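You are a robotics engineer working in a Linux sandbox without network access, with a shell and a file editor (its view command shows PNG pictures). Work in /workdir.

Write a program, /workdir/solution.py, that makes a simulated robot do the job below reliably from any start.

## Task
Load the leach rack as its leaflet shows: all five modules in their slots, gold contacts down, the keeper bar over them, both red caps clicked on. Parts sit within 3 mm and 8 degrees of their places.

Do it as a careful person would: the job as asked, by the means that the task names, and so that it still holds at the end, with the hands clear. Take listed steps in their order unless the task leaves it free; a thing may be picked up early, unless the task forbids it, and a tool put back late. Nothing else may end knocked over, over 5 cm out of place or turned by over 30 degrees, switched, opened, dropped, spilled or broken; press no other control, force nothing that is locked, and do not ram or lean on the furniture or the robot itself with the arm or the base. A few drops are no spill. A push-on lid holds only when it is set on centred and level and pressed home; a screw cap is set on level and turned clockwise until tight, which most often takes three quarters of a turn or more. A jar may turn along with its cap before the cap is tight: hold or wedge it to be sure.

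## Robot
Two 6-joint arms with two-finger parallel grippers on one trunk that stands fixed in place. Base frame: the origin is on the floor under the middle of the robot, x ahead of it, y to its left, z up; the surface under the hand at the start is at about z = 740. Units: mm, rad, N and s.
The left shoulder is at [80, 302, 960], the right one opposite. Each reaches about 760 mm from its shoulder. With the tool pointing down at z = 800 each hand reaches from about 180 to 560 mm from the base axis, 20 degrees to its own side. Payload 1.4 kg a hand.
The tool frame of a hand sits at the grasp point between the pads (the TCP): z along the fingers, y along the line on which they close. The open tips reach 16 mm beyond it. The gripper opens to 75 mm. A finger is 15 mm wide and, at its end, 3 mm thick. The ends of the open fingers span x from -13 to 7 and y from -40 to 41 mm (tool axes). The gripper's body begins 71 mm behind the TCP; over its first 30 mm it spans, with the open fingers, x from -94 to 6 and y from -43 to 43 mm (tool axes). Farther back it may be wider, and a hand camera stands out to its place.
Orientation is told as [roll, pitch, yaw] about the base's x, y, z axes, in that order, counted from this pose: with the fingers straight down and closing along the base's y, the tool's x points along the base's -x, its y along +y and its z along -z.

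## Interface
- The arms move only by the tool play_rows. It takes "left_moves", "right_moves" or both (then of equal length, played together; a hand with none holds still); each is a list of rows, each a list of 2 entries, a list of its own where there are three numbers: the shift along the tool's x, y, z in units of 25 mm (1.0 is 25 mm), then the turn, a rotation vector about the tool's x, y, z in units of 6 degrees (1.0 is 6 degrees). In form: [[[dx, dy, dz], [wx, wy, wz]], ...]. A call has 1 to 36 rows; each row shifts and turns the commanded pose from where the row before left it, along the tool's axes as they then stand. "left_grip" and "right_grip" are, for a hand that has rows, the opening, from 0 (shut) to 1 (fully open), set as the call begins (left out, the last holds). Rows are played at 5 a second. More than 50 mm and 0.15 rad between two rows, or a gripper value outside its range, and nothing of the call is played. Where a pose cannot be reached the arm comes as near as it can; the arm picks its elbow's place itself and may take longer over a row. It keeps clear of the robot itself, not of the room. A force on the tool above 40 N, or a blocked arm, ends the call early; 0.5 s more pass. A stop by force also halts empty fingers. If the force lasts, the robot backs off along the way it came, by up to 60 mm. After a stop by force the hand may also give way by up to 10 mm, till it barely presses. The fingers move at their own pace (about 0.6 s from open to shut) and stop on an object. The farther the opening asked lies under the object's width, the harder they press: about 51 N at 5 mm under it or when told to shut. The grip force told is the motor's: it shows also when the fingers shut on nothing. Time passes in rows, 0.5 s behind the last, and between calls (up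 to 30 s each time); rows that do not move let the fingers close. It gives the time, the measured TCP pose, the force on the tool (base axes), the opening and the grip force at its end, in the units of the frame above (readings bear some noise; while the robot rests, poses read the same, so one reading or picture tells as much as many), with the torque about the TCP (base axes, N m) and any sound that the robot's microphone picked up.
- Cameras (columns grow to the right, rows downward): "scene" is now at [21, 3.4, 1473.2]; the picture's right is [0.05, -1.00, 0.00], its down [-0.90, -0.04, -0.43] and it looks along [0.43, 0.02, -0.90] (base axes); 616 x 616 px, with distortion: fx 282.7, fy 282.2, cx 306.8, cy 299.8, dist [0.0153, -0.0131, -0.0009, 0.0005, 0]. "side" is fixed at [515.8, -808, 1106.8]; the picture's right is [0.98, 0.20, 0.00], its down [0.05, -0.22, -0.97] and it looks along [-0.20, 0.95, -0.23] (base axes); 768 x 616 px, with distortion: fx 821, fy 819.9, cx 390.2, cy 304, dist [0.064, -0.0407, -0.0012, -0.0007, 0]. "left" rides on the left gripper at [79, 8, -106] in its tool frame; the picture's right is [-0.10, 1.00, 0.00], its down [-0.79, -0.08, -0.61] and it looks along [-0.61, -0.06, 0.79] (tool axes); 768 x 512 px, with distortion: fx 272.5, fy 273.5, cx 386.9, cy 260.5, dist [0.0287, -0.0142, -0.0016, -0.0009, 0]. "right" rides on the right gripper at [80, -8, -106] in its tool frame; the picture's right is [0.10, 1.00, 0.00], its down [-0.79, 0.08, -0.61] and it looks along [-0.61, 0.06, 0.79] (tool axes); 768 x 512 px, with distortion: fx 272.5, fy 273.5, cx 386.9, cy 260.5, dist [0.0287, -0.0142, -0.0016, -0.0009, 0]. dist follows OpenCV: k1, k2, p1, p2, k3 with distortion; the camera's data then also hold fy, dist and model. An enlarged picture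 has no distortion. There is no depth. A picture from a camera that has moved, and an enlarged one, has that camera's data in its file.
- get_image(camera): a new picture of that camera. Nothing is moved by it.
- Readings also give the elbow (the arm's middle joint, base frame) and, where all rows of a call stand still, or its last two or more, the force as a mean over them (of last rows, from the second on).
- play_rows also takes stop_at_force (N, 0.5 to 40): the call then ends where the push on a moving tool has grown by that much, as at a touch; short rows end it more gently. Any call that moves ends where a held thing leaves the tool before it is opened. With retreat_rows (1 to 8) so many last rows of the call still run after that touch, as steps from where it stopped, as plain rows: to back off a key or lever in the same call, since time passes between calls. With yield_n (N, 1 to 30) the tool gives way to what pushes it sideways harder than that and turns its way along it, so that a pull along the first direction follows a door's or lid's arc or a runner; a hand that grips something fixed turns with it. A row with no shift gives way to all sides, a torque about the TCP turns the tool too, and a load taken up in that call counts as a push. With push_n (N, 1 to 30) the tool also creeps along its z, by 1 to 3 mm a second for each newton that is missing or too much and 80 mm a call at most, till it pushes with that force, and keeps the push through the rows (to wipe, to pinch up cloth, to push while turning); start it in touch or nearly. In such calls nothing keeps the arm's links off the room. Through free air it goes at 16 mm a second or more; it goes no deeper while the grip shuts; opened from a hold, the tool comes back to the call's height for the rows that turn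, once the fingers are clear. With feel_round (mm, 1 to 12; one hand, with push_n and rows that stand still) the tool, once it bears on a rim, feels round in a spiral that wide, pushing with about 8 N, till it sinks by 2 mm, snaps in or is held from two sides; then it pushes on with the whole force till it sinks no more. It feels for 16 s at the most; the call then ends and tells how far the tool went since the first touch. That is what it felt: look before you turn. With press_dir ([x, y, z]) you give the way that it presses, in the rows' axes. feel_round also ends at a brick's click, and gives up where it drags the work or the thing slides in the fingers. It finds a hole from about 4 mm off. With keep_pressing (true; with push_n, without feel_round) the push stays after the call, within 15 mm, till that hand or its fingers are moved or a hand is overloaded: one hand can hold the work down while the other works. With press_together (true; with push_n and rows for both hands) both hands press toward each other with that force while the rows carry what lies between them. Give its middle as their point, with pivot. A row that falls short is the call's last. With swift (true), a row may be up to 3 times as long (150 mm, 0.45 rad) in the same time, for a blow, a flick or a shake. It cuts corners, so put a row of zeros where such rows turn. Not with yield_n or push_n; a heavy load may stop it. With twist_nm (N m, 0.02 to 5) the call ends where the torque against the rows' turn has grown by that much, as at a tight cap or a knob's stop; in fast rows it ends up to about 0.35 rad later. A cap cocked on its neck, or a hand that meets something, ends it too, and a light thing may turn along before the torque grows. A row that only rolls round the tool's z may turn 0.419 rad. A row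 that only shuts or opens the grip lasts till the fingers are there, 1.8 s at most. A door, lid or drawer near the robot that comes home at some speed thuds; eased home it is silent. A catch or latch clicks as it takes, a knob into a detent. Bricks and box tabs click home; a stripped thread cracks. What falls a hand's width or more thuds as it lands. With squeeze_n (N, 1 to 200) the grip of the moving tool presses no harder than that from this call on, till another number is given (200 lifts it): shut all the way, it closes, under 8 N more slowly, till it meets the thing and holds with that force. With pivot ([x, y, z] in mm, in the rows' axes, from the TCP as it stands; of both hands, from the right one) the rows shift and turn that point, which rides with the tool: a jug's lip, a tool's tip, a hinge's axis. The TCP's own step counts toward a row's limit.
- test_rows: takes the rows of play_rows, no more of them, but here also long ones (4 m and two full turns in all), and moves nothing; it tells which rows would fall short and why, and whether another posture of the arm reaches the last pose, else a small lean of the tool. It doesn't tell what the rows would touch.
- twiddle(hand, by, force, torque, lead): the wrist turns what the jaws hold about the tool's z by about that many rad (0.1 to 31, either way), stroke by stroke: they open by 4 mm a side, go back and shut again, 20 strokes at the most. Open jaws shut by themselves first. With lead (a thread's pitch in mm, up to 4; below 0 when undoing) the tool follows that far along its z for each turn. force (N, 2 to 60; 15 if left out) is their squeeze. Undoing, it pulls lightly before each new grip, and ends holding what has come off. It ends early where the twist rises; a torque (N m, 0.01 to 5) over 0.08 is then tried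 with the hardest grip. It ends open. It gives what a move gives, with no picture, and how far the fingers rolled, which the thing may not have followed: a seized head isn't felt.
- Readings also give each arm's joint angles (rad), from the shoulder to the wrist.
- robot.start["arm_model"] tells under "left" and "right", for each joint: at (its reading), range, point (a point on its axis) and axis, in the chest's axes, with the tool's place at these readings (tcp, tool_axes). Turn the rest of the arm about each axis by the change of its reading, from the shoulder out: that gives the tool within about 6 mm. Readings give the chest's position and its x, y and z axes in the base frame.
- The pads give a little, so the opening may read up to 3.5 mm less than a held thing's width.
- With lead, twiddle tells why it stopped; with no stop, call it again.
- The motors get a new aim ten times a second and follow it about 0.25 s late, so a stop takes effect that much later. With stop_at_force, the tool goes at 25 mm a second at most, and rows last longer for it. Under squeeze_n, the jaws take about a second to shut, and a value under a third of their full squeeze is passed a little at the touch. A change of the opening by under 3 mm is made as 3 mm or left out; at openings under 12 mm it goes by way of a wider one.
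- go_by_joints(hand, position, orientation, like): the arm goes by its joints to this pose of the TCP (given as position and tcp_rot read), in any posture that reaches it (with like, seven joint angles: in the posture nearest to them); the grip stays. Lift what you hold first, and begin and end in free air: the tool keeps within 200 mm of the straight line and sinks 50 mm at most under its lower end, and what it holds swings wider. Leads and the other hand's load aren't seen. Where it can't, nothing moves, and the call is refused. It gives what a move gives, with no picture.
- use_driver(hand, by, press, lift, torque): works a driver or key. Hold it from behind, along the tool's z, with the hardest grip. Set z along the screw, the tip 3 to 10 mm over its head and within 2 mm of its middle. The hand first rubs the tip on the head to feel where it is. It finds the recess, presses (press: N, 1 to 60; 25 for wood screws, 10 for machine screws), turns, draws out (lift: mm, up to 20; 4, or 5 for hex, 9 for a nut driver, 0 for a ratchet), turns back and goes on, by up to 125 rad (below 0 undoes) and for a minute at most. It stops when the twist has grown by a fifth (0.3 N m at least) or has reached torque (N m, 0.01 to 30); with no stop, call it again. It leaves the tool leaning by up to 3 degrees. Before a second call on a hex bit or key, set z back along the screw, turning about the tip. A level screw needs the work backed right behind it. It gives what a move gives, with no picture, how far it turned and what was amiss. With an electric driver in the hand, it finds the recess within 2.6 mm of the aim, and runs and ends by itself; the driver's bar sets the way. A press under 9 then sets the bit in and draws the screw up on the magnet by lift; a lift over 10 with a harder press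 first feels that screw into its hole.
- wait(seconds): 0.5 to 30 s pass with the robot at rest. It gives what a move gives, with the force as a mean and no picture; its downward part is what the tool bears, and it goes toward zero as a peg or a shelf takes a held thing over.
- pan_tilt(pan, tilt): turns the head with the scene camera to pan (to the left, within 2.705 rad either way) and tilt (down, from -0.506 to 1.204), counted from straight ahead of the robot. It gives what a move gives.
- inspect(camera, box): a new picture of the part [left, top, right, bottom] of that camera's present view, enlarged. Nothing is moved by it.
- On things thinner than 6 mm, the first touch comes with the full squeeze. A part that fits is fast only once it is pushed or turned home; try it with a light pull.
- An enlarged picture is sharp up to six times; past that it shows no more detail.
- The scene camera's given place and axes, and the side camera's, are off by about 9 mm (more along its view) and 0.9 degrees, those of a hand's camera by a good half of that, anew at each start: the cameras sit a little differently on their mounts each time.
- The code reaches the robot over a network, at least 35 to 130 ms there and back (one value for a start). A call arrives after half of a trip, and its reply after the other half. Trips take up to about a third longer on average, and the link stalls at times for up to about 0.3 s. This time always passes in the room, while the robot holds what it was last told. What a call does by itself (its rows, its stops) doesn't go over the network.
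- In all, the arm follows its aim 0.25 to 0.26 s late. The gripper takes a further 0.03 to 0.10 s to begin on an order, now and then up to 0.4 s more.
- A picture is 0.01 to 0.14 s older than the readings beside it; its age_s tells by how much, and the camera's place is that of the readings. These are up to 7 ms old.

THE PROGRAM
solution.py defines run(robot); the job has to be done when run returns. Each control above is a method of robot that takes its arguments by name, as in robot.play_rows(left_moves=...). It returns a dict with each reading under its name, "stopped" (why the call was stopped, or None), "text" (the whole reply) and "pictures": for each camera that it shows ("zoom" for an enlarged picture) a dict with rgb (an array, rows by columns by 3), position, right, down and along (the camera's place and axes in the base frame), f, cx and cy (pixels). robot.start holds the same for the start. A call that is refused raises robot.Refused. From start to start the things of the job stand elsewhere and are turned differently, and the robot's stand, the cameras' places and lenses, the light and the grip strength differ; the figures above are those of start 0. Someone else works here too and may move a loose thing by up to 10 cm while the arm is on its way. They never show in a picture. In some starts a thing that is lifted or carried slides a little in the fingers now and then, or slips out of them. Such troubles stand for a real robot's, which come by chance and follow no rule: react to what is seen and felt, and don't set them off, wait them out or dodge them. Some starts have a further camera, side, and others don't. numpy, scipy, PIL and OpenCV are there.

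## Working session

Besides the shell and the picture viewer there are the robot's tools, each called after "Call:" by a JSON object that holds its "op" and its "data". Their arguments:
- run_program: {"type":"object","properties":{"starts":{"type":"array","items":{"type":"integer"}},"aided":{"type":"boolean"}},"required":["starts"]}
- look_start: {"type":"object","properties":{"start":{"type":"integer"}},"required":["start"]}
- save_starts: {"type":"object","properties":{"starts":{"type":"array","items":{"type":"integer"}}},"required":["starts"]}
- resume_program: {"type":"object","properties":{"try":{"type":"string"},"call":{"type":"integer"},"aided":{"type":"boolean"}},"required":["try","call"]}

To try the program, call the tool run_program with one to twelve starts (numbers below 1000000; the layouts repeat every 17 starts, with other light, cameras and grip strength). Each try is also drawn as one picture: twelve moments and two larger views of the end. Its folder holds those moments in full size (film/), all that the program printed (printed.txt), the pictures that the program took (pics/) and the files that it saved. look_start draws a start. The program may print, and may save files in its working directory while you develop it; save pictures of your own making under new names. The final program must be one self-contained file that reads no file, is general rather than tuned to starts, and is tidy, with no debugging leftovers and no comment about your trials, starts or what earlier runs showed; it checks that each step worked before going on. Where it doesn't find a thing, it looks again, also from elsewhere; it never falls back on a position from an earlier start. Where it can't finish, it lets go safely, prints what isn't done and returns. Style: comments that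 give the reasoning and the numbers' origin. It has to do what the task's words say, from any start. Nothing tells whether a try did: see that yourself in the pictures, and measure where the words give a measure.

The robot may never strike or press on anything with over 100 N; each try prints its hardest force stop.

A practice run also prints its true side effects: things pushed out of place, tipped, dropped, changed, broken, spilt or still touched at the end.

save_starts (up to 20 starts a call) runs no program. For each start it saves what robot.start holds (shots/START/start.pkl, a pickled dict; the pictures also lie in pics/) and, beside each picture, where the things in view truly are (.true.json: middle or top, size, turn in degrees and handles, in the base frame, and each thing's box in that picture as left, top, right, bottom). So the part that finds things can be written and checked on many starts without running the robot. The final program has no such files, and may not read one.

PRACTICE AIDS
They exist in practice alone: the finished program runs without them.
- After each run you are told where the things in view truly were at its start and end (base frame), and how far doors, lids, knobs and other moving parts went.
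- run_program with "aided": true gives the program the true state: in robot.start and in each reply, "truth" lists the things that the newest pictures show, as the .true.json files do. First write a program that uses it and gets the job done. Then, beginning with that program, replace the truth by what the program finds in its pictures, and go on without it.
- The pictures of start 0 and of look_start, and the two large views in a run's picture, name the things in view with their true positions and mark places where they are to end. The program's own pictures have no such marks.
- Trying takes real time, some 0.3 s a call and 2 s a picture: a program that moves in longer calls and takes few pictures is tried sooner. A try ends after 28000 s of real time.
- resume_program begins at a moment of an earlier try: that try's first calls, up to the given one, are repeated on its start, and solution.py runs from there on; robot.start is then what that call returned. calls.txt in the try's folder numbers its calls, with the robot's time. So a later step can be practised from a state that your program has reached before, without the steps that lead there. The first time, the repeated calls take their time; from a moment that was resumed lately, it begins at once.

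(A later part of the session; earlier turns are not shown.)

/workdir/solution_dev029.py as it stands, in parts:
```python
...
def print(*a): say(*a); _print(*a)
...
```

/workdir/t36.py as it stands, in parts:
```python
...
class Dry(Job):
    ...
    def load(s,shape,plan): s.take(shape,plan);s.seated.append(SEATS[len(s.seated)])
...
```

```bash
cd /workdir && sed -n 1,150p src/b2_shape.py && cat src/z_dev.py && cat e_mv.py
```

```text
# ---------------------------------------------------------------- shapes, and fitting them to pictures

class Solid:
    """A convex body, given by its corners."""

    def __init__(self, corners):
        self.corners = np.asarray(corners, float)
        hull = ConvexHull(self.corners)
        self.planes = np.unique(hull.equations.round(6), axis=0)
        self.edges = []
        for face, (simplex, neighbours) in enumerate(zip(hull.simplices, hull.neighbors)):
            for k, other in enumerate(neighbours):
                normals = hull.equations[[face, other], :3]
                if other > face and normals[0] @ normals[1] < 0.9999:
                    self.edges.append((*self.corners[np.delete(simplex, k)], normals))
        self.wire = np.vstack([self.corners] + [spaced(a, b, 5) for a, b, _ in self.edges])

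    def outline(self, eye, spacing):
        """Points of the silhouette and its directions, such that View.normals point outward."""
        points, directions = [], []
        for a, b, normals in self.edges:
            facing = normals @ (eye - a)
            if facing[0] * facing[1] < 0:
                line = spaced(a, b, spacing)
                points.append(line)
                directions += [unit(b - a) * np.sign(np.cross(b - a, a - eye) @ normals.sum(0))] * len(line)
        return np.vstack(points), np.array(directions)

    def blocks(self, eye, points, margin, depth=1.0):
        """Whether the body, grown by margin, lies on the rays from the eye to depth times as far as the points."""
        room = margin - self.planes[:, :3] @ eye - self.planes[:, 3]
        rate = (points - eye) @ self.planes[:, :3].T + 1e-9
        enters = np.where(rate < 0, room / rate, 0).max(1)
        leaves = np.where(rate > 0, room / rate, depth).min(1)
        return (enters > 0) & (enters < np.minimum(leaves, depth))

    def distance(self, points):
        """A lower bound of the points' least distance from the body; below zero inside."""
        return (points @ self.planes[:, :3].T + self.planes[:, 3]).max(1).min()


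def spaced(a, b, spacing):
    count = int(np.linalg.norm(b - a) / spacing) + 1
    return np.linspace(a, b, 2 * count + 1)[1::2]


def rim(length, width, radius, z=0.0, at=(0, 0)):
    """Corners of a rounded rectangle, counterclockwise."""
    corners = []
    for k, (sx, sy) in enumerate([(1, 1), (-1, 1), (-1, -1), (1, -1)]):
        for angle in (k + np.linspace(0, 1, 6 if radius else 1)) * np.pi / 2:
            corners.append([at[0] + sx * (length / 2 - radius) + radius * np.cos(angle),
                            at[1] + sy * (width / 2 - radius) + radius * np.sin(angle), z])
    corners = np.array(corners)
    return corners[np.linalg.norm(corners - np.roll(corners, 1, 0), axis=1) > 1e-6]


def block(length, width, low, high, radius=0.0, at=(0, 0)):
    return Solid(np.vstack([rim(length, width, radius, z, at) for z in (low, high)]))


def rod(width, low, high, at=(0, 0)):
    return block(width, width, low, high, width / 2, at)


def curve(corners, spacing):
    """Points and directions along a closed line on a face that looks up; outward if counterclockwise."""
    legs = [(spaced(a, b, spacing), unit(a - b)) for a, b in zip(corners, np.roll(corners, -1, 0))]
    return np.vstack([line for line, _ in legs]), np.vstack([[way] * len(line) for line, way in legs])


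class Shape:
    """A thing's bodies, and what tells it from its surroundings in a picture.

    tint makes an image that is higher on the thing than beside it. The thing is fitted by the
    silhouette of its faces (all bodies unless told) and by the closed curves on its top, sampled
    every spacing mm. It is looked for among patches of that image, each kind given by its level
    and least width. ways is the number of turns about z in which it looks the same.
    """

    def __init__(self, name, solids, tint=None, faces=None, curves=(), spacing=2.5, patches=(), ways=2):
        self.name, self.solids, self.tint, self.curves = name, solids, tint, curves
        self.spacing, self.patches, self.ways, self.round = spacing, patches, ways, ways > 2
        self.faces = solids if faces is None else faces
        self.corners = np.vstack([solid.corners for solid in solids])
        self.wire = np.vstack([solid.wire for solid in solids])
        self.size = np.ptp(self.corners, axis=0)

    def outline(self, view, pose, others):
        """Points of the outline that this view should show, and their directions (the thing's axes)."""
        eye = apply(inverse(pose), view.eye)
        pieces = []
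        for face in self.faces:
            points, directions = face.outline(eye, self.spacing)
            free = np.ones(len(points), bool)
            for other in self.faces:
                if other is not face:
                    free &= ~other.blocks(eye, points, 0.5, depth=3)
            pieces.append((points[free], directions[free]))
        for points, directions in self.curves:
            free = np.ones(len(points), bool)
            for solid in self.solids:
                free &= ~solid.blocks(eye, points + Z * 0.7, 0.5)
            pieces.append((points[free], directions[free]))
        points, directions = (np.vstack(part) for part in zip(*pieces))
        world = apply(pose, points)
        free = view.inside(view.pixels(world), 4)
        for shape, place in [*others, *view.hiding]:
            back = inverse(place)
            for solid in shape.solids:
                free &= ~solid.blocks(apply(back, view.eye), apply(back, world), 0.6)
        return points[free], directions[free]


def clearance(a, pose_a, b, pose_b):
    """About the least distance between two shapes."""
    a_in_b = inverse(pose_b) @ pose_a
    wire_a, wire_b = apply(a_in_b, a.wire), apply(inverse(a_in_b), b.wire)
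    return min([solid.distance(wire_a) for solid in b.solids] + [solid.distance(wire_b) for solid in a.solids])


def search(shape, pose, view, others, steps, blur):
    """Of the poses these steps away, the one whose outline lies best on edges in the view."""
    points, directions = shape.outline(view, pose, others)
    if len(points) < 8:
        return pose
    points, directions = points[::len(points) // 120 + 1], directions[::len(points) // 120 + 1]
    blur = max(blur * view.scale(pose[:3, 3]), 1.0)
    soft = cv2.GaussianBlur(view.tinted(shape.tint), (0, 0), blur)
    normals = view.normals(apply(pose, points), directions @ pose[:3, :3].T)[1]
    moved = Rotation.from_rotvec(steps[:, 3:]).as_matrix() @ points.T + steps[:, :3, None]
    pixels = view.pixels(apply(pose, moved.transpose(0, 2, 1)))
    drop = sample(soft, pixels - normals * blur) - sample(soft, pixels + normals * blur)
    # The root counts many faint edges for more than a few strong ones.
    return nudged(pose, steps[(np.sign(drop) * np.sqrt(np.abs(drop))).mean(1).argmax()])


def grid(**spans):
    """All steps with x, y, z, roll, pitch or yaw = (limit, pitch of the grid)."""
    axes = [np.arange(-round(spans[name][0] / spans[name][1]), round(spans[name][0] / spans[name][1]) + 1)
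            * spans[name][1] if name in spans else [0.0] for name in ("x", "y", "z", "roll", "pitch", "yaw")]
    return np.stack(np.meshgrid(*axes, indexing="ij"), -1).reshape(-1, 6)


def spread(shift, turn):
    """Standard deviations of a pose along (mm) and about (degrees) its own axes."""
    return np.r_[np.broadcast_to(shift, 3), np.broadcast_to(turn, 3) * DEG]



# ---- dev logging
import pickle as _pk, traceback as _tb
np.set_printoptions(suppress=True, precision=3, linewidth=170)
NOTES = []
LIMIT = globals().get('LIMIT', [1300])
SAID = []
def say(*a): SAID.append(' '.join(map(str, a)))
_print = print
def print(*a): say(*a); _print(*a)
def dg(v): return '[' + ' '.join('%.1f' % a for a in np.r_[v[:3], v[3:] / DEG]) + ']'
def note(tag, **kw):
    if 'view' in kw: kw['pose'] = kw.pop('view').pose; kw['pic'] = list(_Rec.log[-1][2]['pictures'].values())[0]
    NOTES.append(dict(tag=tag, call=len(_Rec.log), **kw))
class _Rec:
    log = []
    def __init__(s, r): s._r = r; s.start = r.start; s.Refused = r.Refused; s.truth = r.start.get('truth')
    def __getattr__(s, n):
        f = getattr(s._r, n)
        def g(**kw):
            if len(_Rec.log) >= LIMIT[0]: raise SystemError('call limit')
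            r = f(**kw); _Rec.log.append((n, kw, dict(r)))
            if len(_Rec.log) > 650: _Rec.log[-1][2].pop('pictures', None)
            if r.get('truth'): s.truth = r['truth']
            if r.get('stopped'): print('  [stopped]', len(_Rec.log), n, r['stopped'])
            for l in r.get('text', '').splitlines():
                if l.startswith('heard'): (say if 'snap' in l else print)('  [%d %s]' % (len(_Rec.log), l))
            return r
        return g
_fit = Fit.__init__
def _logged(self, shape, prior, prior_doubt, views, others=(), start=None, **kw):
    _fit(self, shape, prior, prior_doubt, views, others, start, **kw)
    NOTES.append(dict(tag='fit', call=len(_Rec.log), shape=shape.name, prior=prior, start=start, prior_doubt=prior_doubt, pose=self.pose, share=self.share,
                      views=[(v.call, v.pose.copy()) for v in views], points=[shape.outline(v, self.pose, others)[0] for v in views]))
Fit.__init__ = _logged
_ap = Arm.approach
def _approach(self, goal, *a, **kw):
    lag = {k: v.copy() for k, v in self.lag.items()}
    _ap(self, goal, *a, **kw)
    NOTES.append(dict(tag='approach', call=len(_Rec.log), side=self.side, end=self.wanted.copy(), aim=self.aim.copy(), motors=self.motors.copy(), sides=self.sides.copy(), lag=lag, offsets=self.offsets.copy(),
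                      J=self.chain.jacobian(self.wanted + self.offsets)[1], lead=self.line(self.wanted, Z * 30, 1)[0] - self.wanted))
Arm.approach = _approach
_view = View.__init__
def _v(self, *a): _view(self, *a); self.call = len(_Rec.log)
View.__init__ = _v
np.set_printoptions(legacy='1.25')
_run = run
def run(robot):
    try: _run(_Rec(robot))
    except Exception: print(_tb.format_exc()[-330:])
    open('said.txt', 'w').write('\n'.join(SAID) + '\n')
    _pk.dump(dict(start=robot.start, calls=_Rec.log, notes=NOTES), open('log.pkl', 'wb'))

def run(robot):
    st = robot.start
    print([(t['name'], t.get('centre')) for t in st.get('truth', []) if 'cap' in t['name']], st.keys() if 0 else '')
    R = Rotation.from_euler("xyz", START["right_tcp_rot"]).as_matrix() @ pointing_down(0, 0)
    for k in range(8):
        r = robot.play_rows(right_moves=[[list(R.T @ np.array([0, 0, -8.]) / 25), [0, 0, 0]]])
        p = robot.get_image(camera='right')
        print(r['right_position'], r['right_grip_width'], [t.get('centre') for t in p.get('truth', []) if 'cap' in t['name']])
START=dict(right_tcp_rot=[0.01, -0.583, 0.037])
```

```bash
cd /workdir && cat src/c_arm.py; python - <<'E'
import json,glob
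for s in range(17):
    for d in (f'shots/{s}',f'shots/{s+102}'):
        fs=glob.glob(d+'/pics/*scene*.true.json')
        if fs: break
    if not fs: print(s,'-');continue
    t=json.load(open(fs[0]))
    t=t if isinstance(t,list) else t.get('things',t)
    if s==0: print(t[0] if isinstance(t,list) else list(t)[:3])
    break
E
cat lay.py
```

```text
# ---------------------------------------------------------------- arms

JOINTS = [0, 1, 3, 4, 5, 6]     # the third of the seven listed joints is a dummy


class Chain:
    """Kinematics of one arm, from the start's arm_model."""

    def __init__(self, model, chest):
        self.zero = np.array(model["at"])[JOINTS]
        self.low, self.high = np.array(model["range"])[JOINTS].T
        self.low[2] = 0.2       # keeps the elbow from straightening, where the arm's aim is ill defined
        self.points = apply(chest, np.array(model["point"])[JOINTS])
        self.axes = unit(np.array(model["axis"])[JOINTS]) @ chest[:3, :3].T
        self.tool = chest @ frame(model["tcp"], Rotation.from_matrix(np.array(model["tool_axes"]).T).as_matrix())

    def links(self, q):
        """The tool's pose, and a point on each joint's axis with that axis."""
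        pose, points, axes = np.eye(4), [], []
        for point, axis, angle in zip(self.points, self.axes, q - self.zero):
            points.append(pose[:3, :3] @ point + pose[:3, 3])
            axes.append(pose[:3, :3] @ axis)
            turn = rot(axis * angle)
            pose = pose @ frame(point - turn @ point, turn)
        return pose @ self.tool, np.array(points), np.array(axes)

    def pose(self, q):
        return self.links(q)[0]

    def jacobian(self, q):
        pose, points, axes = self.links(q)
        return pose, np.vstack([np.cross(axes, pose[:3, 3] - points).T, axes.T])

    def solve(self, goal, q):
        """Joint angles for that pose by damped steps from q, and the error left in mm."""
        weight, left = np.array([1, 1, 1, 200, 200, 200.0]), np.inf
        for _ in range(40):
            pose, jacobian = self.jacobian(q)
            error = np.r_[goal[:3, 3] - pose[:3, 3], rotvec(goal[:3, :3] @ pose[:3, :3].T)] * weight
            before, left = left, np.linalg.norm(error)
            if left < 0.005 or left > 0.99 * before:       # there, or up against a joint's limit
                break
            jacobian *= weight[:, None]
            step = np.linalg.solve(jacobian.T @ jacobian + np.eye(6) * (1 + 5 * left), jacobian.T @ error)
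            q = np.clip(q + step * min(1, 0.4 / np.abs(step).max()), self.low, self.high)
        return q, left


# A joint comes to rest this far short of its aim (rad), on the side that it came from.
FRICTION_LAG = np.array([0.005, 0.018, 0.009, 0.009, 0.009, 0.007])
STIFFNESS = np.array([80, 80, 80, 10, 10, 10.0])    # N m per rad, from the joints' give under a push
ROW_MM, ROW_RAD = 40.0, 0.13    # under the limits of a row, 50 mm and 0.15 rad


class Link:
    """The robot's controls, with a count of the sounds heard and the sides whose commanded pose is uncertain."""

    def __init__(self, robot):
        self.robot = robot
        self.sounds, self.out_of_step = collections.Counter(), set()

    def call(self, control, **arguments):
        reply = getattr(self.robot, control)(**arguments)
        for line in reply.get("text", "").splitlines():
            if line.startswith("heard"):
                self.sounds.update(re.findall(r"\w+", line))
        return reply

    def picture(self, camera, box=None):
        if box is None:
            return self.call("get_image", camera=camera)["pictures"][camera]
        return self.call("inspect", camera=camera, box=box)["pictures"]["zoom"]


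class Arm:
    """One arm. Poses are true ones: the motors' angles plus offsets found with the hand camera."""

    def __init__(self, link, side):
        self.link, self.side = link, side
        self.sign = 1 if side == "left" else -1
        start = link.robot.start
        chest = frame(start["chest position"], Rotation.from_matrix(np.array(start["chest axes"]).T).as_matrix())
        self.chain = Chain(start["arm_model"][side], chest)
        self.offsets = np.zeros(6)
        self.mount = MOUNTS[side]
        self.lens = View(start["pictures"][side], self.mount)
        self.lag = {1: FRICTION_LAG.copy(), -1: -FRICTION_LAG}      # by the side a joint comes from
        self.take_reading(start)
        self.wanted, self.aim, self.sides = self.motors, self.motors, np.ones(6)
        self.command = self.chain.pose(self.aim)

    def take_reading(self, reply):
        self.reply = reply
        turn = Rotation.from_euler("xyz", reply[self.side + "_tcp_rot"]).as_matrix() @ pointing_down(0, 0)
        read = frame(reply[self.side + "_position"], turn)
        self.motors = self.chain.solve(read, np.array(reply[self.side + "_joint angles"])[JOINTS])[0]
        self.opening = reply[self.side + "_grip_width"]

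    @property
    def pose(self):
        return self.chain.pose(self.motors + self.offsets)

    @property
    def hand(self):
        return gripper(round(self.opening)), self.pose

    def angles(self, goal):
        """Motor angles that truly put the tool there."""
        q, error = self.chain.solve(goal, self.chain.zero)
        if error > 3:
            q, error = self.chain.solve(goal, self.motors + self.offsets)
        if error > 3:
            raise Trouble(f"the {self.side} arm does not reach {goal[:3, 3].round()}")
        return q - self.offsets

    def play(self, aims, opening=None, **options):
        """Play rows through these motor angles; long legs are cut into rows of allowed length."""
        rows = []
        for aim in aims:
            count = 1
            while True:
                poses = [self.command] + [self.chain.pose(q) for q in np.linspace(self.aim, aim, count + 1)[1:]]
                steps = np.array([gap(a, b) for a, b in zip(poses, poses[1:])])
                excess = max(np.linalg.norm(steps[:, :3], axis=1).max() / ROW_MM,
                             np.linalg.norm(steps[:, 3:], axis=1).max() / ROW_RAD)
                if excess <= 1:
                    break
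                count = int(count * excess) + 1
            rows += [[list(step[:3] / 25), list(step[3:] / (6 * DEG))] for step in steps]
            self.aim, self.command = np.array(aim), poses[-1]
        if opening is not None:
            options[self.side + "_grip"] = opening / FULL_OPENING
        for first in range(0, len(rows), 36):
            self.take_reading(self.link.call("play_rows", **{self.side + "_moves": rows[first:first + 36]}, **options))
            if self.reply["stopped"]:
                self.wanted = self.aim = self.motors
                self.command = self.chain.pose(self.aim)
                self.link.out_of_step.update(("left", "right"))
                return False
        return True

    def get_in_step(self):
        """Rows are steps from the commanded pose, which a stop leaves uncertain in both arms; this sets it anew."""
        if self.side in self.link.out_of_step:
            turn = Rotation.from_matrix(self.command[:3, :3] @ pointing_down(0, 0).T)
            try:
                self.take_reading(self.link.call(
                    "go_by_joints", hand=self.side, position=list(self.command[:3, 3]),
                    orientation=list(turn.as_euler("xyz")), like=list(np.insert(self.aim, 2, 0))))
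            except self.link.robot.Refused:
                return      # the learnt lags take up the few millimetres that are left
            if not self.reply["stopped"]:
                self.link.out_of_step.remove(self.side)

    def follow(self, path, opening=None, **options):
        """Go through these motor angles, aiming beyond each by the lag that friction will cause."""
        aims, last = [], self.wanted
        for q in path:
            sides = np.where(np.abs(q - last) > 0.002, np.sign(last - q), self.sides)
            if (sides != self.sides).any():
                self.sides = sides
                aims.append(last - self.lags())
            aims.append(q - self.lags())
            last = q
        self.wanted = last
        if not self.play(aims + aims[-1:], opening, **options):
            raise Trouble(f"the {self.side} arm was stopped: {self.reply['stopped']}")

    def lags(self):
        return np.where(self.sides > 0, self.lag[1], self.lag[-1])

    def grip(self, opening, **options):
        self.play([self.aim], opening, **options)

    def line(self, start, shift, count):
        """Motor angles along a straight shift from the angles start, in count legs."""
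        pose, path = self.chain.pose(start + self.offsets), [start + self.offsets]
        for part in np.arange(1, count + 1) / count:
            path.append(self.chain.solve(shifted(pose, shift * part), path[-1])[0])
        return [q - self.offsets for q in path[1:]]

    def slide(self, shift, step=12.0, **options):
        self.follow(self.line(self.wanted, shift, int(np.linalg.norm(shift) / step) + 1), **options)

    def crossing(self, end, height):
        """Motor angles for the way up to that height, across, and down to the angles end."""
        def raised(q):
            rise = height - self.chain.pose(q + self.offsets)[2, 3]
            return [q] + (self.line(q, Z * rise, int(rise / 20) + 1) if rise > 1 else [])

        up, down = raised(self.wanted), raised(end)
        count = int(np.abs(down[-1] - up[-1]).max() / 0.1) + 2
        across = [raised(q)[-1] for q in np.linspace(up[-1], down[-1], count)[1:-1]]
        return up[1:] + across + down[::-1]

    def approach(self, goal, run_up=30.0, height=None, opening=None):
        """Come down on the goal so that every joint arrives on the move and from a known side."""
        end = self.angles(goal)
        lead = self.line(end, Z * run_up, 1)[0] - end
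        # Joints that a plain descent hardly turns get a run of their own, early in the descent.
        extra = np.where(lead < -0.002, -1, 1) * np.maximum(FRICTION_LAG + 0.016 - np.abs(lead), 0)
        top = end + lead + extra
        height = height or self.chain.pose(top + self.offsets)[2, 3]
        self.follow(self.crossing(top, height)
                    + [end + lead * 2 / 3 + extra / 2, end + lead / 3 + extra / 6, end], opening)
        for side in (1, -1):
            self.lag[side] += np.where(self.sides == side, 0.3 * np.clip(self.motors - end, -0.01, 0.01), 0)

    def press(self, force):
        """Aim so far beyond the present pose that the joints' springs push straight down with this force."""
        jacobian = self.chain.jacobian(self.wanted + self.offsets)[1]
        give = -force * jacobian[2] / 1000 / STIFFNESS
        if not self.play([self.wanted - self.lags() + give] * 2):
            raise Trouble(f"the {self.side} arm was stopped: {self.reply['stopped']}")

    def picture(self, points=None):
        """A view from the hand camera, enlarged round these points if any are given."""
        box = None if points is None else zoom_box(self.lens, self.pose @ self.mount, points, 3)
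        picture = self.link.picture(self.side, box)
        return View(picture, self.pose @ self.mount, [self.hand])


def zoom_box(lens, pose, points, most):
    """A box round the points with the picture's proportions, enlarging so many times at the most."""
    pixels = np.clip(lens.pixels(points, pose), 0, lens.size)
    low, high = pixels.min(0), pixels.max(0)
    size = lens.size * np.clip(((high - low) / lens.size).max(), 1 / most, 1)
    corner = np.clip((low + high - size) / 2, 0, lens.size - size)
    return [int(v) for v in np.r_[corner, corner + size]]


class Head:
    """The scene camera, turned once toward the work and then left still."""

    def __init__(self, link):
        self.link = link
        self.error = np.eye(4)

    def turn_to(self, point):
        toward = point - np.array(self.link.robot.start["pictures"]["scene"]["position"])
        tilt = np.arctan2(-toward[2], np.hypot(*toward[:2]))
        self.link.call("pan_tilt", pan=float(np.arctan2(toward[1], toward[0])), tilt=float(min(tilt, 1.2)))
        picture = self.link.picture("scene")
        self.lens = View(picture, given_pose(picture))

    def picture(self, points):
        picture = self.link.picture("scene", zoom_box(self.lens, self.lens.pose @ self.error, points, 6))
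        return View(picture, given_pose(picture) @ self.error)


def square(middle, half):
    return np.asarray(middle) + np.array([[1, 1, 0], [1, -1, 0], [-1, 1, 0], [-1, -1, 0]]) * half

{'name': 'scrap module', 'centre': [390.0, 205.0, 764.0], 'size': [133.0, 3.0, 30.0], 'yaw': 0.0, 'tilt': 0, 'foot_top_z': [749.0, 779.0], 'box': [241, 266, 250, 311]}
import pickle,json,glob,cv2,numpy as np
from mont import mont
ims=[]
for s in range(17):
    st=pickle.load(open(f'shots/{s}/start.pkl','rb'))
    T={}
    for f in glob.glob(f'shots/{s}/pics/*.true.json'):
        for t in json.load(open(f))['things']:
            T[(t['name'],tuple(t.get('centre',[])))]=t
    print(s,list(st['pictures']),st['left_position'],st['right_position'],st['head pan, tilt'],st['chest position'])
    print('   ','; '.join(f"{k[0].replace('scrap module','M').replace('laptop','l')} {[int(x) for x in k[1]]} {t.get('yaw')}" for k,t in sorted(T.items()) if any(w in k[0] for w in ('module','cap','bar','rack'))))
    print('    other:',{k[0] for k in T if not any(w in k[0] for w in ('module','cap','bar','rack'))})
    im=st['pictures']['scene']['rgb'][:,:,::-1]
    ims.append(np.ascontiguousarray(im[80:400,100:520]))
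mont('v/a.png',ims[:9],3,560);mont('v/b.png',ims[9:],3,560)
print(st['pictures']['left'].keys())
```

```bash
cd /workdir && sed -n 150,280p src/b2_shape.py; python lay.py | grep -v other | cut -c1-520 | grep -v "^[0-9]" | sed -e 's/M \[[^]]*\] [-0-9.]*; //g' | cut -c1-330
```

```text
class Fit:
    """A shape's pose from its edges in some views, held to the prior where they tell nothing.

    share is the part of the expected outline that was found in each view.
    """

    def __init__(self, shape, prior, prior_doubt, views, others=(), start=None, reaches=(3.0, 1.5, 0.8)):
        self.pose = prior if start is None else start
        for reach in reaches:
            edges = [self.edges(shape, view, others, reach) for view in views]
            for _ in range(4):
                information = np.diag(prior_doubt ** -2.0)
                pull = information @ gap(self.pose, prior)
                self.share = []
                for view, (points, found, normals, strong) in zip(views, edges):
                    world = apply(self.pose, points)
                    pixels, scale = view.pixels(world), view.scale(world)
                    off = ((found - pixels) * normals).sum(1) / scale
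                    rates = np.stack([((view.pixels(world + 0.01 * axis) - pixels) * normals).sum(1)
                                      for axis in self.pose[:3, :3].T], 1) / (0.01 * scale[:, None])
                    rows = np.c_[rates, np.cross(points, rates)]
                    noise = np.hypot(0.15, 0.4 / scale)
                    # Neighbouring points err alike, so a view counts as a dozen readings at most.
                    weight = strong / (1 + (off / np.maximum(noise, reach / 3)) ** 2) ** 2
                    weight *= min(1, 12 / max(len(points), 1)) / noise ** 2
                    # Sheen and shadow shrink or swell a whole outline by some 0.3 mm; that part of
                    # the misfit is taken out, lest it be read as distance.
                    swell = weight / (weight.sum() + 0.3 ** -2)
                    rows, off = rows - swell @ rows, off - swell @ off
                    information += rows.T @ (rows * weight[:, None])
                    pull += rows.T @ (weight * off)
                    self.share.append(np.sum(strong & (np.abs(off) < np.hypot(0.5, 1.7 / scale)))
                                      / max(len(points), 12))
                self.pose = nudged(self.pose, np.linalg.solve(information, pull))

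    def edges(self, shape, view, others, reach):
        points, directions = shape.outline(view, self.pose, others)
        pixels, normals = view.normals(apply(self.pose, points), directions @ self.pose[:3, :3].T)
        if not len(points):
            return points, pixels, normals, np.zeros(0, bool)
        image = view.tinted(shape.tint)
        scale = view.scale(self.pose[:3, 3])
        found, _ = steepest_rise(-image, pixels, normals, max(reach * scale, 2.0))
        across = normals * max(0.5 * scale, 1.5)
        drop = sample(image, found - across) - sample(image, found + across)
        return points, found, normals, drop > 1


# Tints are scaled so that a drop of 1 across an edge is well above the grain.
def brightness(rgb):
    grey = rgb.mean(-1)
    return grey / (0.08 * np.percentile(grey, 90))


def darkness(rgb):
    return -brightness(rgb)


def greenness(rgb):
    return (rgb[..., 1] - rgb[..., 2]) / (rgb.mean(-1) + 25) / 0.07


def blueness(rgb):
    return (rgb[..., 2] - rgb[..., 1]) / (rgb.mean(-1) + 25) / 0.06


def redness(rgb):
    return (rgb[..., 0] - rgb[..., 1]) / (rgb.mean(-1) + 25) / 0.15


# The kit's sizes in mm, measured in the cameras' pictures. Each part's frame has its origin in
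# the middle of its underside and x along its length.
PLATE_Z = 756.0     # the top at about 740, plus the board and the rack's plate of 8 mm each
HOLES = [(x, y) for x in (-33, -11, 11, 33) for y in (-48, -16, 16, 48)]
POST_X, SHOULDER_Z, PIN_TIP_Z, SOCKET_Z = 68.0, 31.0, 48.5, 14.0
LONG_SLOTS, SHORT_SLOTS = (-44, 0, 44), (-22, 22)

RACK = Shape("rack",
             [block(156, 152, -8, 0, 8)]
             + [block(12, 13, 0, SOCKET_Z, at=(x, side * y))
                for slots, y in ((LONG_SLOTS, 65), (SHORT_SLOTS, 32)) for x in slots for side in (-1, 1)]
             + [rod(width, 0, top, (side * POST_X, 0))
                for width, top in ((12, SHOULDER_Z), (6, PIN_TIP_Z)) for side in (-1, 1)],
             brightness, faces=[],
             curves=[curve(rim(156, 152, 8), 4)]
             + [curve(rim(8, 8, 4, at=hole)[::-2], 4) for hole in HOLES],
             patches=[(8, 20), (10, 20)])
LONG = Shape("long module", [block(133.3, 3, 0, 30)], greenness, faces=[block(133.3, 1.3, 0, 30)],
             patches=[(2, 0), (3.5, 0)])
SHORT = Shape("short module", [block(67.6, 3, 0, 30)], blueness, faces=[block(67.6, 1.2, 3, 30)], spacing=1.5,
              patches=[(1.2, 0), (2, 0), (3, 0)])
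BAR = Shape("keeper bar", [block(156, 22, 0, 8, 4), block(50, 12, 8, 28, 2)], blueness,
            curves=[curve(rim(7, 7, 3.5, 8, (side * POST_X, 0))[::-1], 2) for side in (-1, 1)],
            patches=[(3, 9), (5, 9), (9, 9)])
CAP = Shape("cap", [Solid(np.vstack([rim(width, width, width / 2, z)
                                     for width, z in ((14.6, 0), (15.6, 1), (15.6, 15), (14, 16))]))],
            redness, spacing=1.5, patches=[(3, 6)], ways=12)
# A cap that has fallen over: on its side with the hole toward -x, or with the hole up.
CAP_MIDDLE = Z * 7.9
CAP_ON_SIDE, CAP_HOLE_UP = (
    Shape("cap", [Solid(apply(frame(CAP_MIDDLE, rot(Y * turn * DEG)), CAP.corners - CAP_MIDDLE))],
          redness, spacing=1.5, ways=ways) for turn, ways in ((90, 1), (180, 12)))
BOARD = Shape("board", [block(270, 540, -8, 0)], darkness, faces=[], curves=[curve(rim(270, 540, 0), 8)])
STAND = Shape("robot's stand", [block(270, 900, 700, 875, at=(35, 0))])     # in the base frame
TABLE = Shape("table", [block(700, 900, -16, -8)])      # in the board's frame, as is the next
# Where things that are not part of the job may be: clothes beside the board, the leaflet's slope behind it.
MARGINS = Shape("margins", [block(500, 200, -8, 45, at=(0, side * 390)) for side in (-1, 1)]
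                + [Solid([[x, y, z] for x, z in ((185, 45), (330, 45), (330, 265)) for y in (-250, 250)])])
HOLDERS = {module: Shape("holders", [block(13, 12, 0, 11, at=(side * (module.size[0] / 2 - 1.7), 0))
                                     for side in (-1, 1)]) for module in (LONG, SHORT)}


@functools.lru_cache(None)
def gripper(opening):
    """Fingers, body, wrist and camera in the tool frame (see FINGER_EDGES and the robot's data)."""
    camera = apply(frame([79, 0, -106], rot(-Y * 38 * DEG)), block(32, 46, -30, 5).corners)
    solids = [block(100, 86, -110, -71, at=(-44, 0)), rod(70, -200, -110, (-44, 0)),
              Solid(camera), block(70, 20, -135, -100, at=(30, 0))]
    # A finger's sections from its end up: z, x of its back, thickness.
    sections = [(15.5, -6, 2.8), (-9, -26, 6.8), (-43, -58, 20), (-71, -84, 25)]
    for finger, piece in itertools.product((-1, 1), (sections[:2], sections[1:])):
        solids.append(Solid([[x, finger * (opening / 2 + y), z] for z, back, thick in piece
                             for x, y in ((7, 0), (7, thick), (back, 0), (back, thick / 2))]))
    return Shape("gripper", solids)

    keeper bar [275, -80, 762] -7.0; l l leach rack [420, 70, 776] -90.0; post cap [308, 134, 757] 171.0; post cap [358, -68, 756] 126.0; rack kit board [390, 70, 749] -90.0; M [390, 295, 764] 0.0
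    keeper bar [343, -215, 760] 23.0; l l leach rack [520, -80, 776] -90.0; post cap [445, -289, 756] -164.0; post cap [643, -287, 748] -87.0; rack kit board [490, -80, 749] -90.0; M [490, 145, 764] 0.0
    keeper bar [470, -262, 762] -90.0; l l leach rack [470, -30, 776] -90.0; post cap [321, -119, 756] 122.0; post cap [355, 33, 757] 178.0; rack kit board [440, -30, 749] -90.0; M [440, 195, 764] 0.0
    keeper bar [462, -157, 762] -50.0; l l leach rack [570, 20, 776] -90.0; post cap [424, -73, 756] 140.0; post cap [669, -88, 756] -89.0; rack kit board [540, 20, 749] -90.0; M [540, 245, 764] 0.0
    keeper bar [440, -208, 762] 86.0; l l leach rack [470, 20, 776] -90.0; post cap [308, -21, 756] 44.0; post cap [402, -157, 756] 174.0; rack kit board [440, 20, 749] -90.0; M [440, 245, 764] 0.0
    keeper bar [520, -312, 762] -90.0; l l leach rack [520, -80, 776] -90.0; post cap [361, -302, 756] -145.0; post cap [414, -37, 757] 154.0; rack kit board [490, -80, 749] -90.0; M [490, 145, 764] 0.0
    keeper bar [420, -312, 762] -90.0; l l leach rack [420, -80, 776] -90.0; leach rack leaflet [691, -43, 873] -91.0; post cap [307, -83, 756] -99.0; post cap [492, 23, 757] 171.0; rack kit board [390, -80, 749] -90.0; M [390, 145, 764] 0.0
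    keeper bar [420, -312, 762] -90.0; l l leach rack [420, -80, 776] -90.0; leach rack leaflet [641, -70, 873] -89.0; post cap [305, 2, 757] 110.0; post cap [512, 20, 757] 178.0; rack kit board [390, -80, 749] -90.0; M [390, 145, 764] 0.0
    keeper bar [303, 108, 762] -139.0; l l leach rack [470, 70, 776] -90.0; post cap [539, 208, 757] 136.0; post cap [565, -58, 756] 44.0; rack kit board [440, 70, 749] -90.0; M [440, 295, 764] 0.0
    keeper bar [470, -212, 762] -90.0; l l leach rack [470, 20, 776] -90.0; post cap [346, 58, 757] 60.0; post cap [359, 8, 756] -62.0; rack kit board [440, 20, 749] -90.0; M [440, 245, 764] 0.0
    keeper bar [492, -263, 762] 99.0; l l leach rack [470, -30, 776] -90.0; leach rack leaflet [698, 7, 873] -92.0; post cap [354, -85, 756] -126.0; post cap [362, -148, 756] -117.0; rack kit board [440, -30, 749] -90.0; M [440, 195, 764] 0.0
    keeper bar [356, -128, 762] 15.0; l l leach rack [520, -30, 776] -90.0; post cap [340, -261, 748] -123.0; post cap [457, -200, 756] 125.0; rack kit board [490, -30, 749] -90.0; M [490, 195, 764] 0.0
    keeper bar [306, -59, 762] 175.0; l l leach rack [470, 70, 776] -90.0; post cap [525, -153, 756] 80.0; post cap [558, -102, 756] 65.0; rack kit board [440, 70, 749] -90.0; M [440, 295, 764] 0.0
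    keeper bar [420, -262, 762] -90.0; l l leach rack [420, -30, 776] -90.0; leach rack leaflet [661, -13, 873] -89.0; post cap [237, -111, 748] 97.0; post cap [286, -151, 756] -66.0; rack kit board [390, -30, 749] -90.0; M [390, 195, 764] 0.0
    keeper bar [470, -362, 762] -90.0; l l leach rack [470, -130, 776] -90.0; leach rack leaflet [696, -132, 873] -91.0; post cap [329, 43, 757] -137.0; post cap [551, -309, 756] -28.0; rack kit board [440, -130, 749] -90.0; M [440, 95, 764] 0.0
    keeper bar [470, -162, 762] -90.0; l l leach rack [470, 70, 776] -90.0; post cap [350, 1, 756] -84.0; post cap [412, -41, 756] -77.0; rack kit board [440, 70, 749] -90.0; M [440, 295, 764] 0.0
    keeper bar [420, -212, 762] -90.0; l l leach rack [420, 20, 776] -90.0; leach rack leaflet [661, 16, 873] -90.0; post cap [292, 11, 756] -36.0; post cap [408, -79, 756] 70.0; rack kit board [390, 20, 749] -90.0; M [390, 245, 764] 0.0
dict_keys(['position', 'right', 'down', 'along', 'f', 'cx', 'cy', 'fy', 'dist', 'model', 'age_s', 'rgb'])
```

```bash
cd /workdir && ls runs | tail -30 | tr '\n' ' '; echo; ls runs/$(ls runs | tail -1) | head; grep -H "place_rack" runs/*/*/said.txt runs/*/said.txt 2>/dev/null | tail -60 | sed -e 's/np.float64//g' | cut -c1-170
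```

```text
031_start418 031_start419 031_start420 031_start421 031_start422 031_start423 032_start416 032_start501 032_start502 032_start503 032_start504 032_start505 032_start506 032_start507 032_start508 032_start509 032_start510 032_start511 033_start309 033_start614 033_start615 033_start616 033_start617 033_start618 033_start619 033_start632 033_start633 033_start640 033_start641 033_start649 
calls.txt
film
film.png
log.pkl
pics
printed.txt
said.txt
solution.py
runs/027_start50/said.txt:place_rack {0: 0.92465257575036}
runs/027_start51/said.txt:place_rack {0: 0.8917916321580458}
runs/027_start52/said.txt:place_rack {0: 2.6704672363771875}
runs/027_start53/said.txt:place_rack {0: 1.736341181166221}
runs/027_start71/said.txt:place_rack {0: 99, 35: 5.340934428289012, 60: 3.108097672719487}
runs/027_start71/said.txt:place_rack {35: 2.0854716470079375}
runs/027_start88/said.txt:place_rack {0: 99, 35: 5.340924717931504, 60: 3.1065532281544117}
runs/027_start88/said.txt:place_rack {35: 2.0811163281669813}
runs/028_start122/said.txt:place_rack {0: 99, 35: 5.231866742588334, 60: 3.060301579273512}
runs/028_start122/said.txt:place_rack {35: 2.0920651164734503}
runs/028_start55/said.txt:place_rack {0: 1.7230806230127926}
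runs/028_start56/said.txt:place_rack {0: 2.70118906841909}
runs/028_start57/said.txt:place_rack {0: 0.851519147393438}
runs/028_start58/said.txt:place_rack {0: 0.8681824285402671}
runs/028_start59/said.txt:place_rack {0: 1.559548231008993}
runs/028_start60/said.txt:place_rack {0: 1.7650331095767857}
runs/028_start62/said.txt:place_rack {0: 3.7301964784300763, 35: 2.5567276997107715}
runs/028_start65/said.txt:place_rack {0: 0.9608626526983877}
runs/028_start69/said.txt:place_rack {0: 2.6144848240979157}
runs/029_start200/said.txt:place_rack {0: 1.2200931761652534}
runs/029_start201/said.txt:place_rack {0: 0.9661446808859719}
runs/029_start202/said.txt:place_rack {0: 1.5261904776801862}
runs/029_start203/said.txt:place_rack {0: 0.928031957144526}
runs/029_start204/said.txt:place_rack {0: 0.8618330661892386}
runs/029_start205/said.txt:place_rack {0: 2.598564356001191}
runs/029_start206/said.txt:place_rack {0: 1.72671969370388}
runs/029_start207/said.txt:place_rack {0: 99, 35: 5.304879051786193, 60: 3.0975881873278093}
runs/029_start207/said.txt:place_rack {35: 2.1018602024759026}
runs/029_start208/said.txt:place_rack {0: 1.7160793695282466}
runs/029_start209/said.txt:place_rack {0: 2.569752406453108}
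runs/029_start210/said.txt:place_rack {0: 0.8439892233499809}
runs/029_start211/said.txt:place_rack {0: 0.8694985536917427}
runs/032_start416/said.txt:place_rack {0: 1.5660762830877126}
runs/032_start501/said.txt:place_rack {0: 1.5590639708673975}
runs/032_start502/said.txt:place_rack {0: 1.77456373819794}
runs/032_start503/said.txt:place_rack {0: 1.8504272294967208}
runs/032_start504/said.txt:place_rack {0: 3.7444112921800876, 35: 2.5783364777402245}
runs/032_start505/said.txt:place_rack {0: 1.5948334335183256}
runs/032_start506/said.txt:place_rack {0: 1.2488397700692253}
runs/032_start507/said.txt:place_rack {0: 0.9575636937539369}
runs/032_start508/said.txt:place_rack {0: 1.5155451029970963}
runs/032_start509/said.txt:place_rack {0: 0.9258847323098524}
runs/032_start510/said.txt:place_rack {0: 0.8567805011153496}
runs/032_start511/said.txt:place_rack {0: 2.6634039938120555}
runs/033_start309/said.txt:place_rack {0: 99, 35: 5.266937042110014, 60: 3.0902851774019844}
runs/033_start309/said.txt:place_rack {35: 2.063176959497175}
runs/033_start614/said.txt:place_rack {0: 1.7360519344571634}
runs/033_start615/said.txt:place_rack {0: 99, 35: 5.221217636997386, 60: 3.0620891884092476}
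runs/033_start615/said.txt:place_rack {35: 2.10514886938217}
runs/033_start616/said.txt:place_rack {0: 1.7926781156591574}
runs/033_start617/said.txt:place_rack {0: 2.698365996834373}
runs/033_start618/said.txt:place_rack {0: 0.8454083289072412}
runs/033_start619/said.txt:place_rack {0: 0.8675964889032515}
runs/033_start632/said.txt:place_rack {0: 99, 35: 5.1769337959360655, 60: 3.028277316806301}
runs/033_start632/said.txt:place_rack {35: 2.1044996685792463}
runs/033_start633/said.txt:place_rack {0: 1.7894336657869991}
runs/033_start640/said.txt:place_rack {0: 3.7819959724199883, 35: 2.5594608025506385}
runs/033_start641/said.txt:place_rack {0: 1.581890061411611}
runs/033_start649/said.txt:place_rack {0: 99, 35: 5.206750208843246, 60: 3.0434109040049964}
runs/033_start649/said.txt:place_rack {35: 2.0954917776012087}
```

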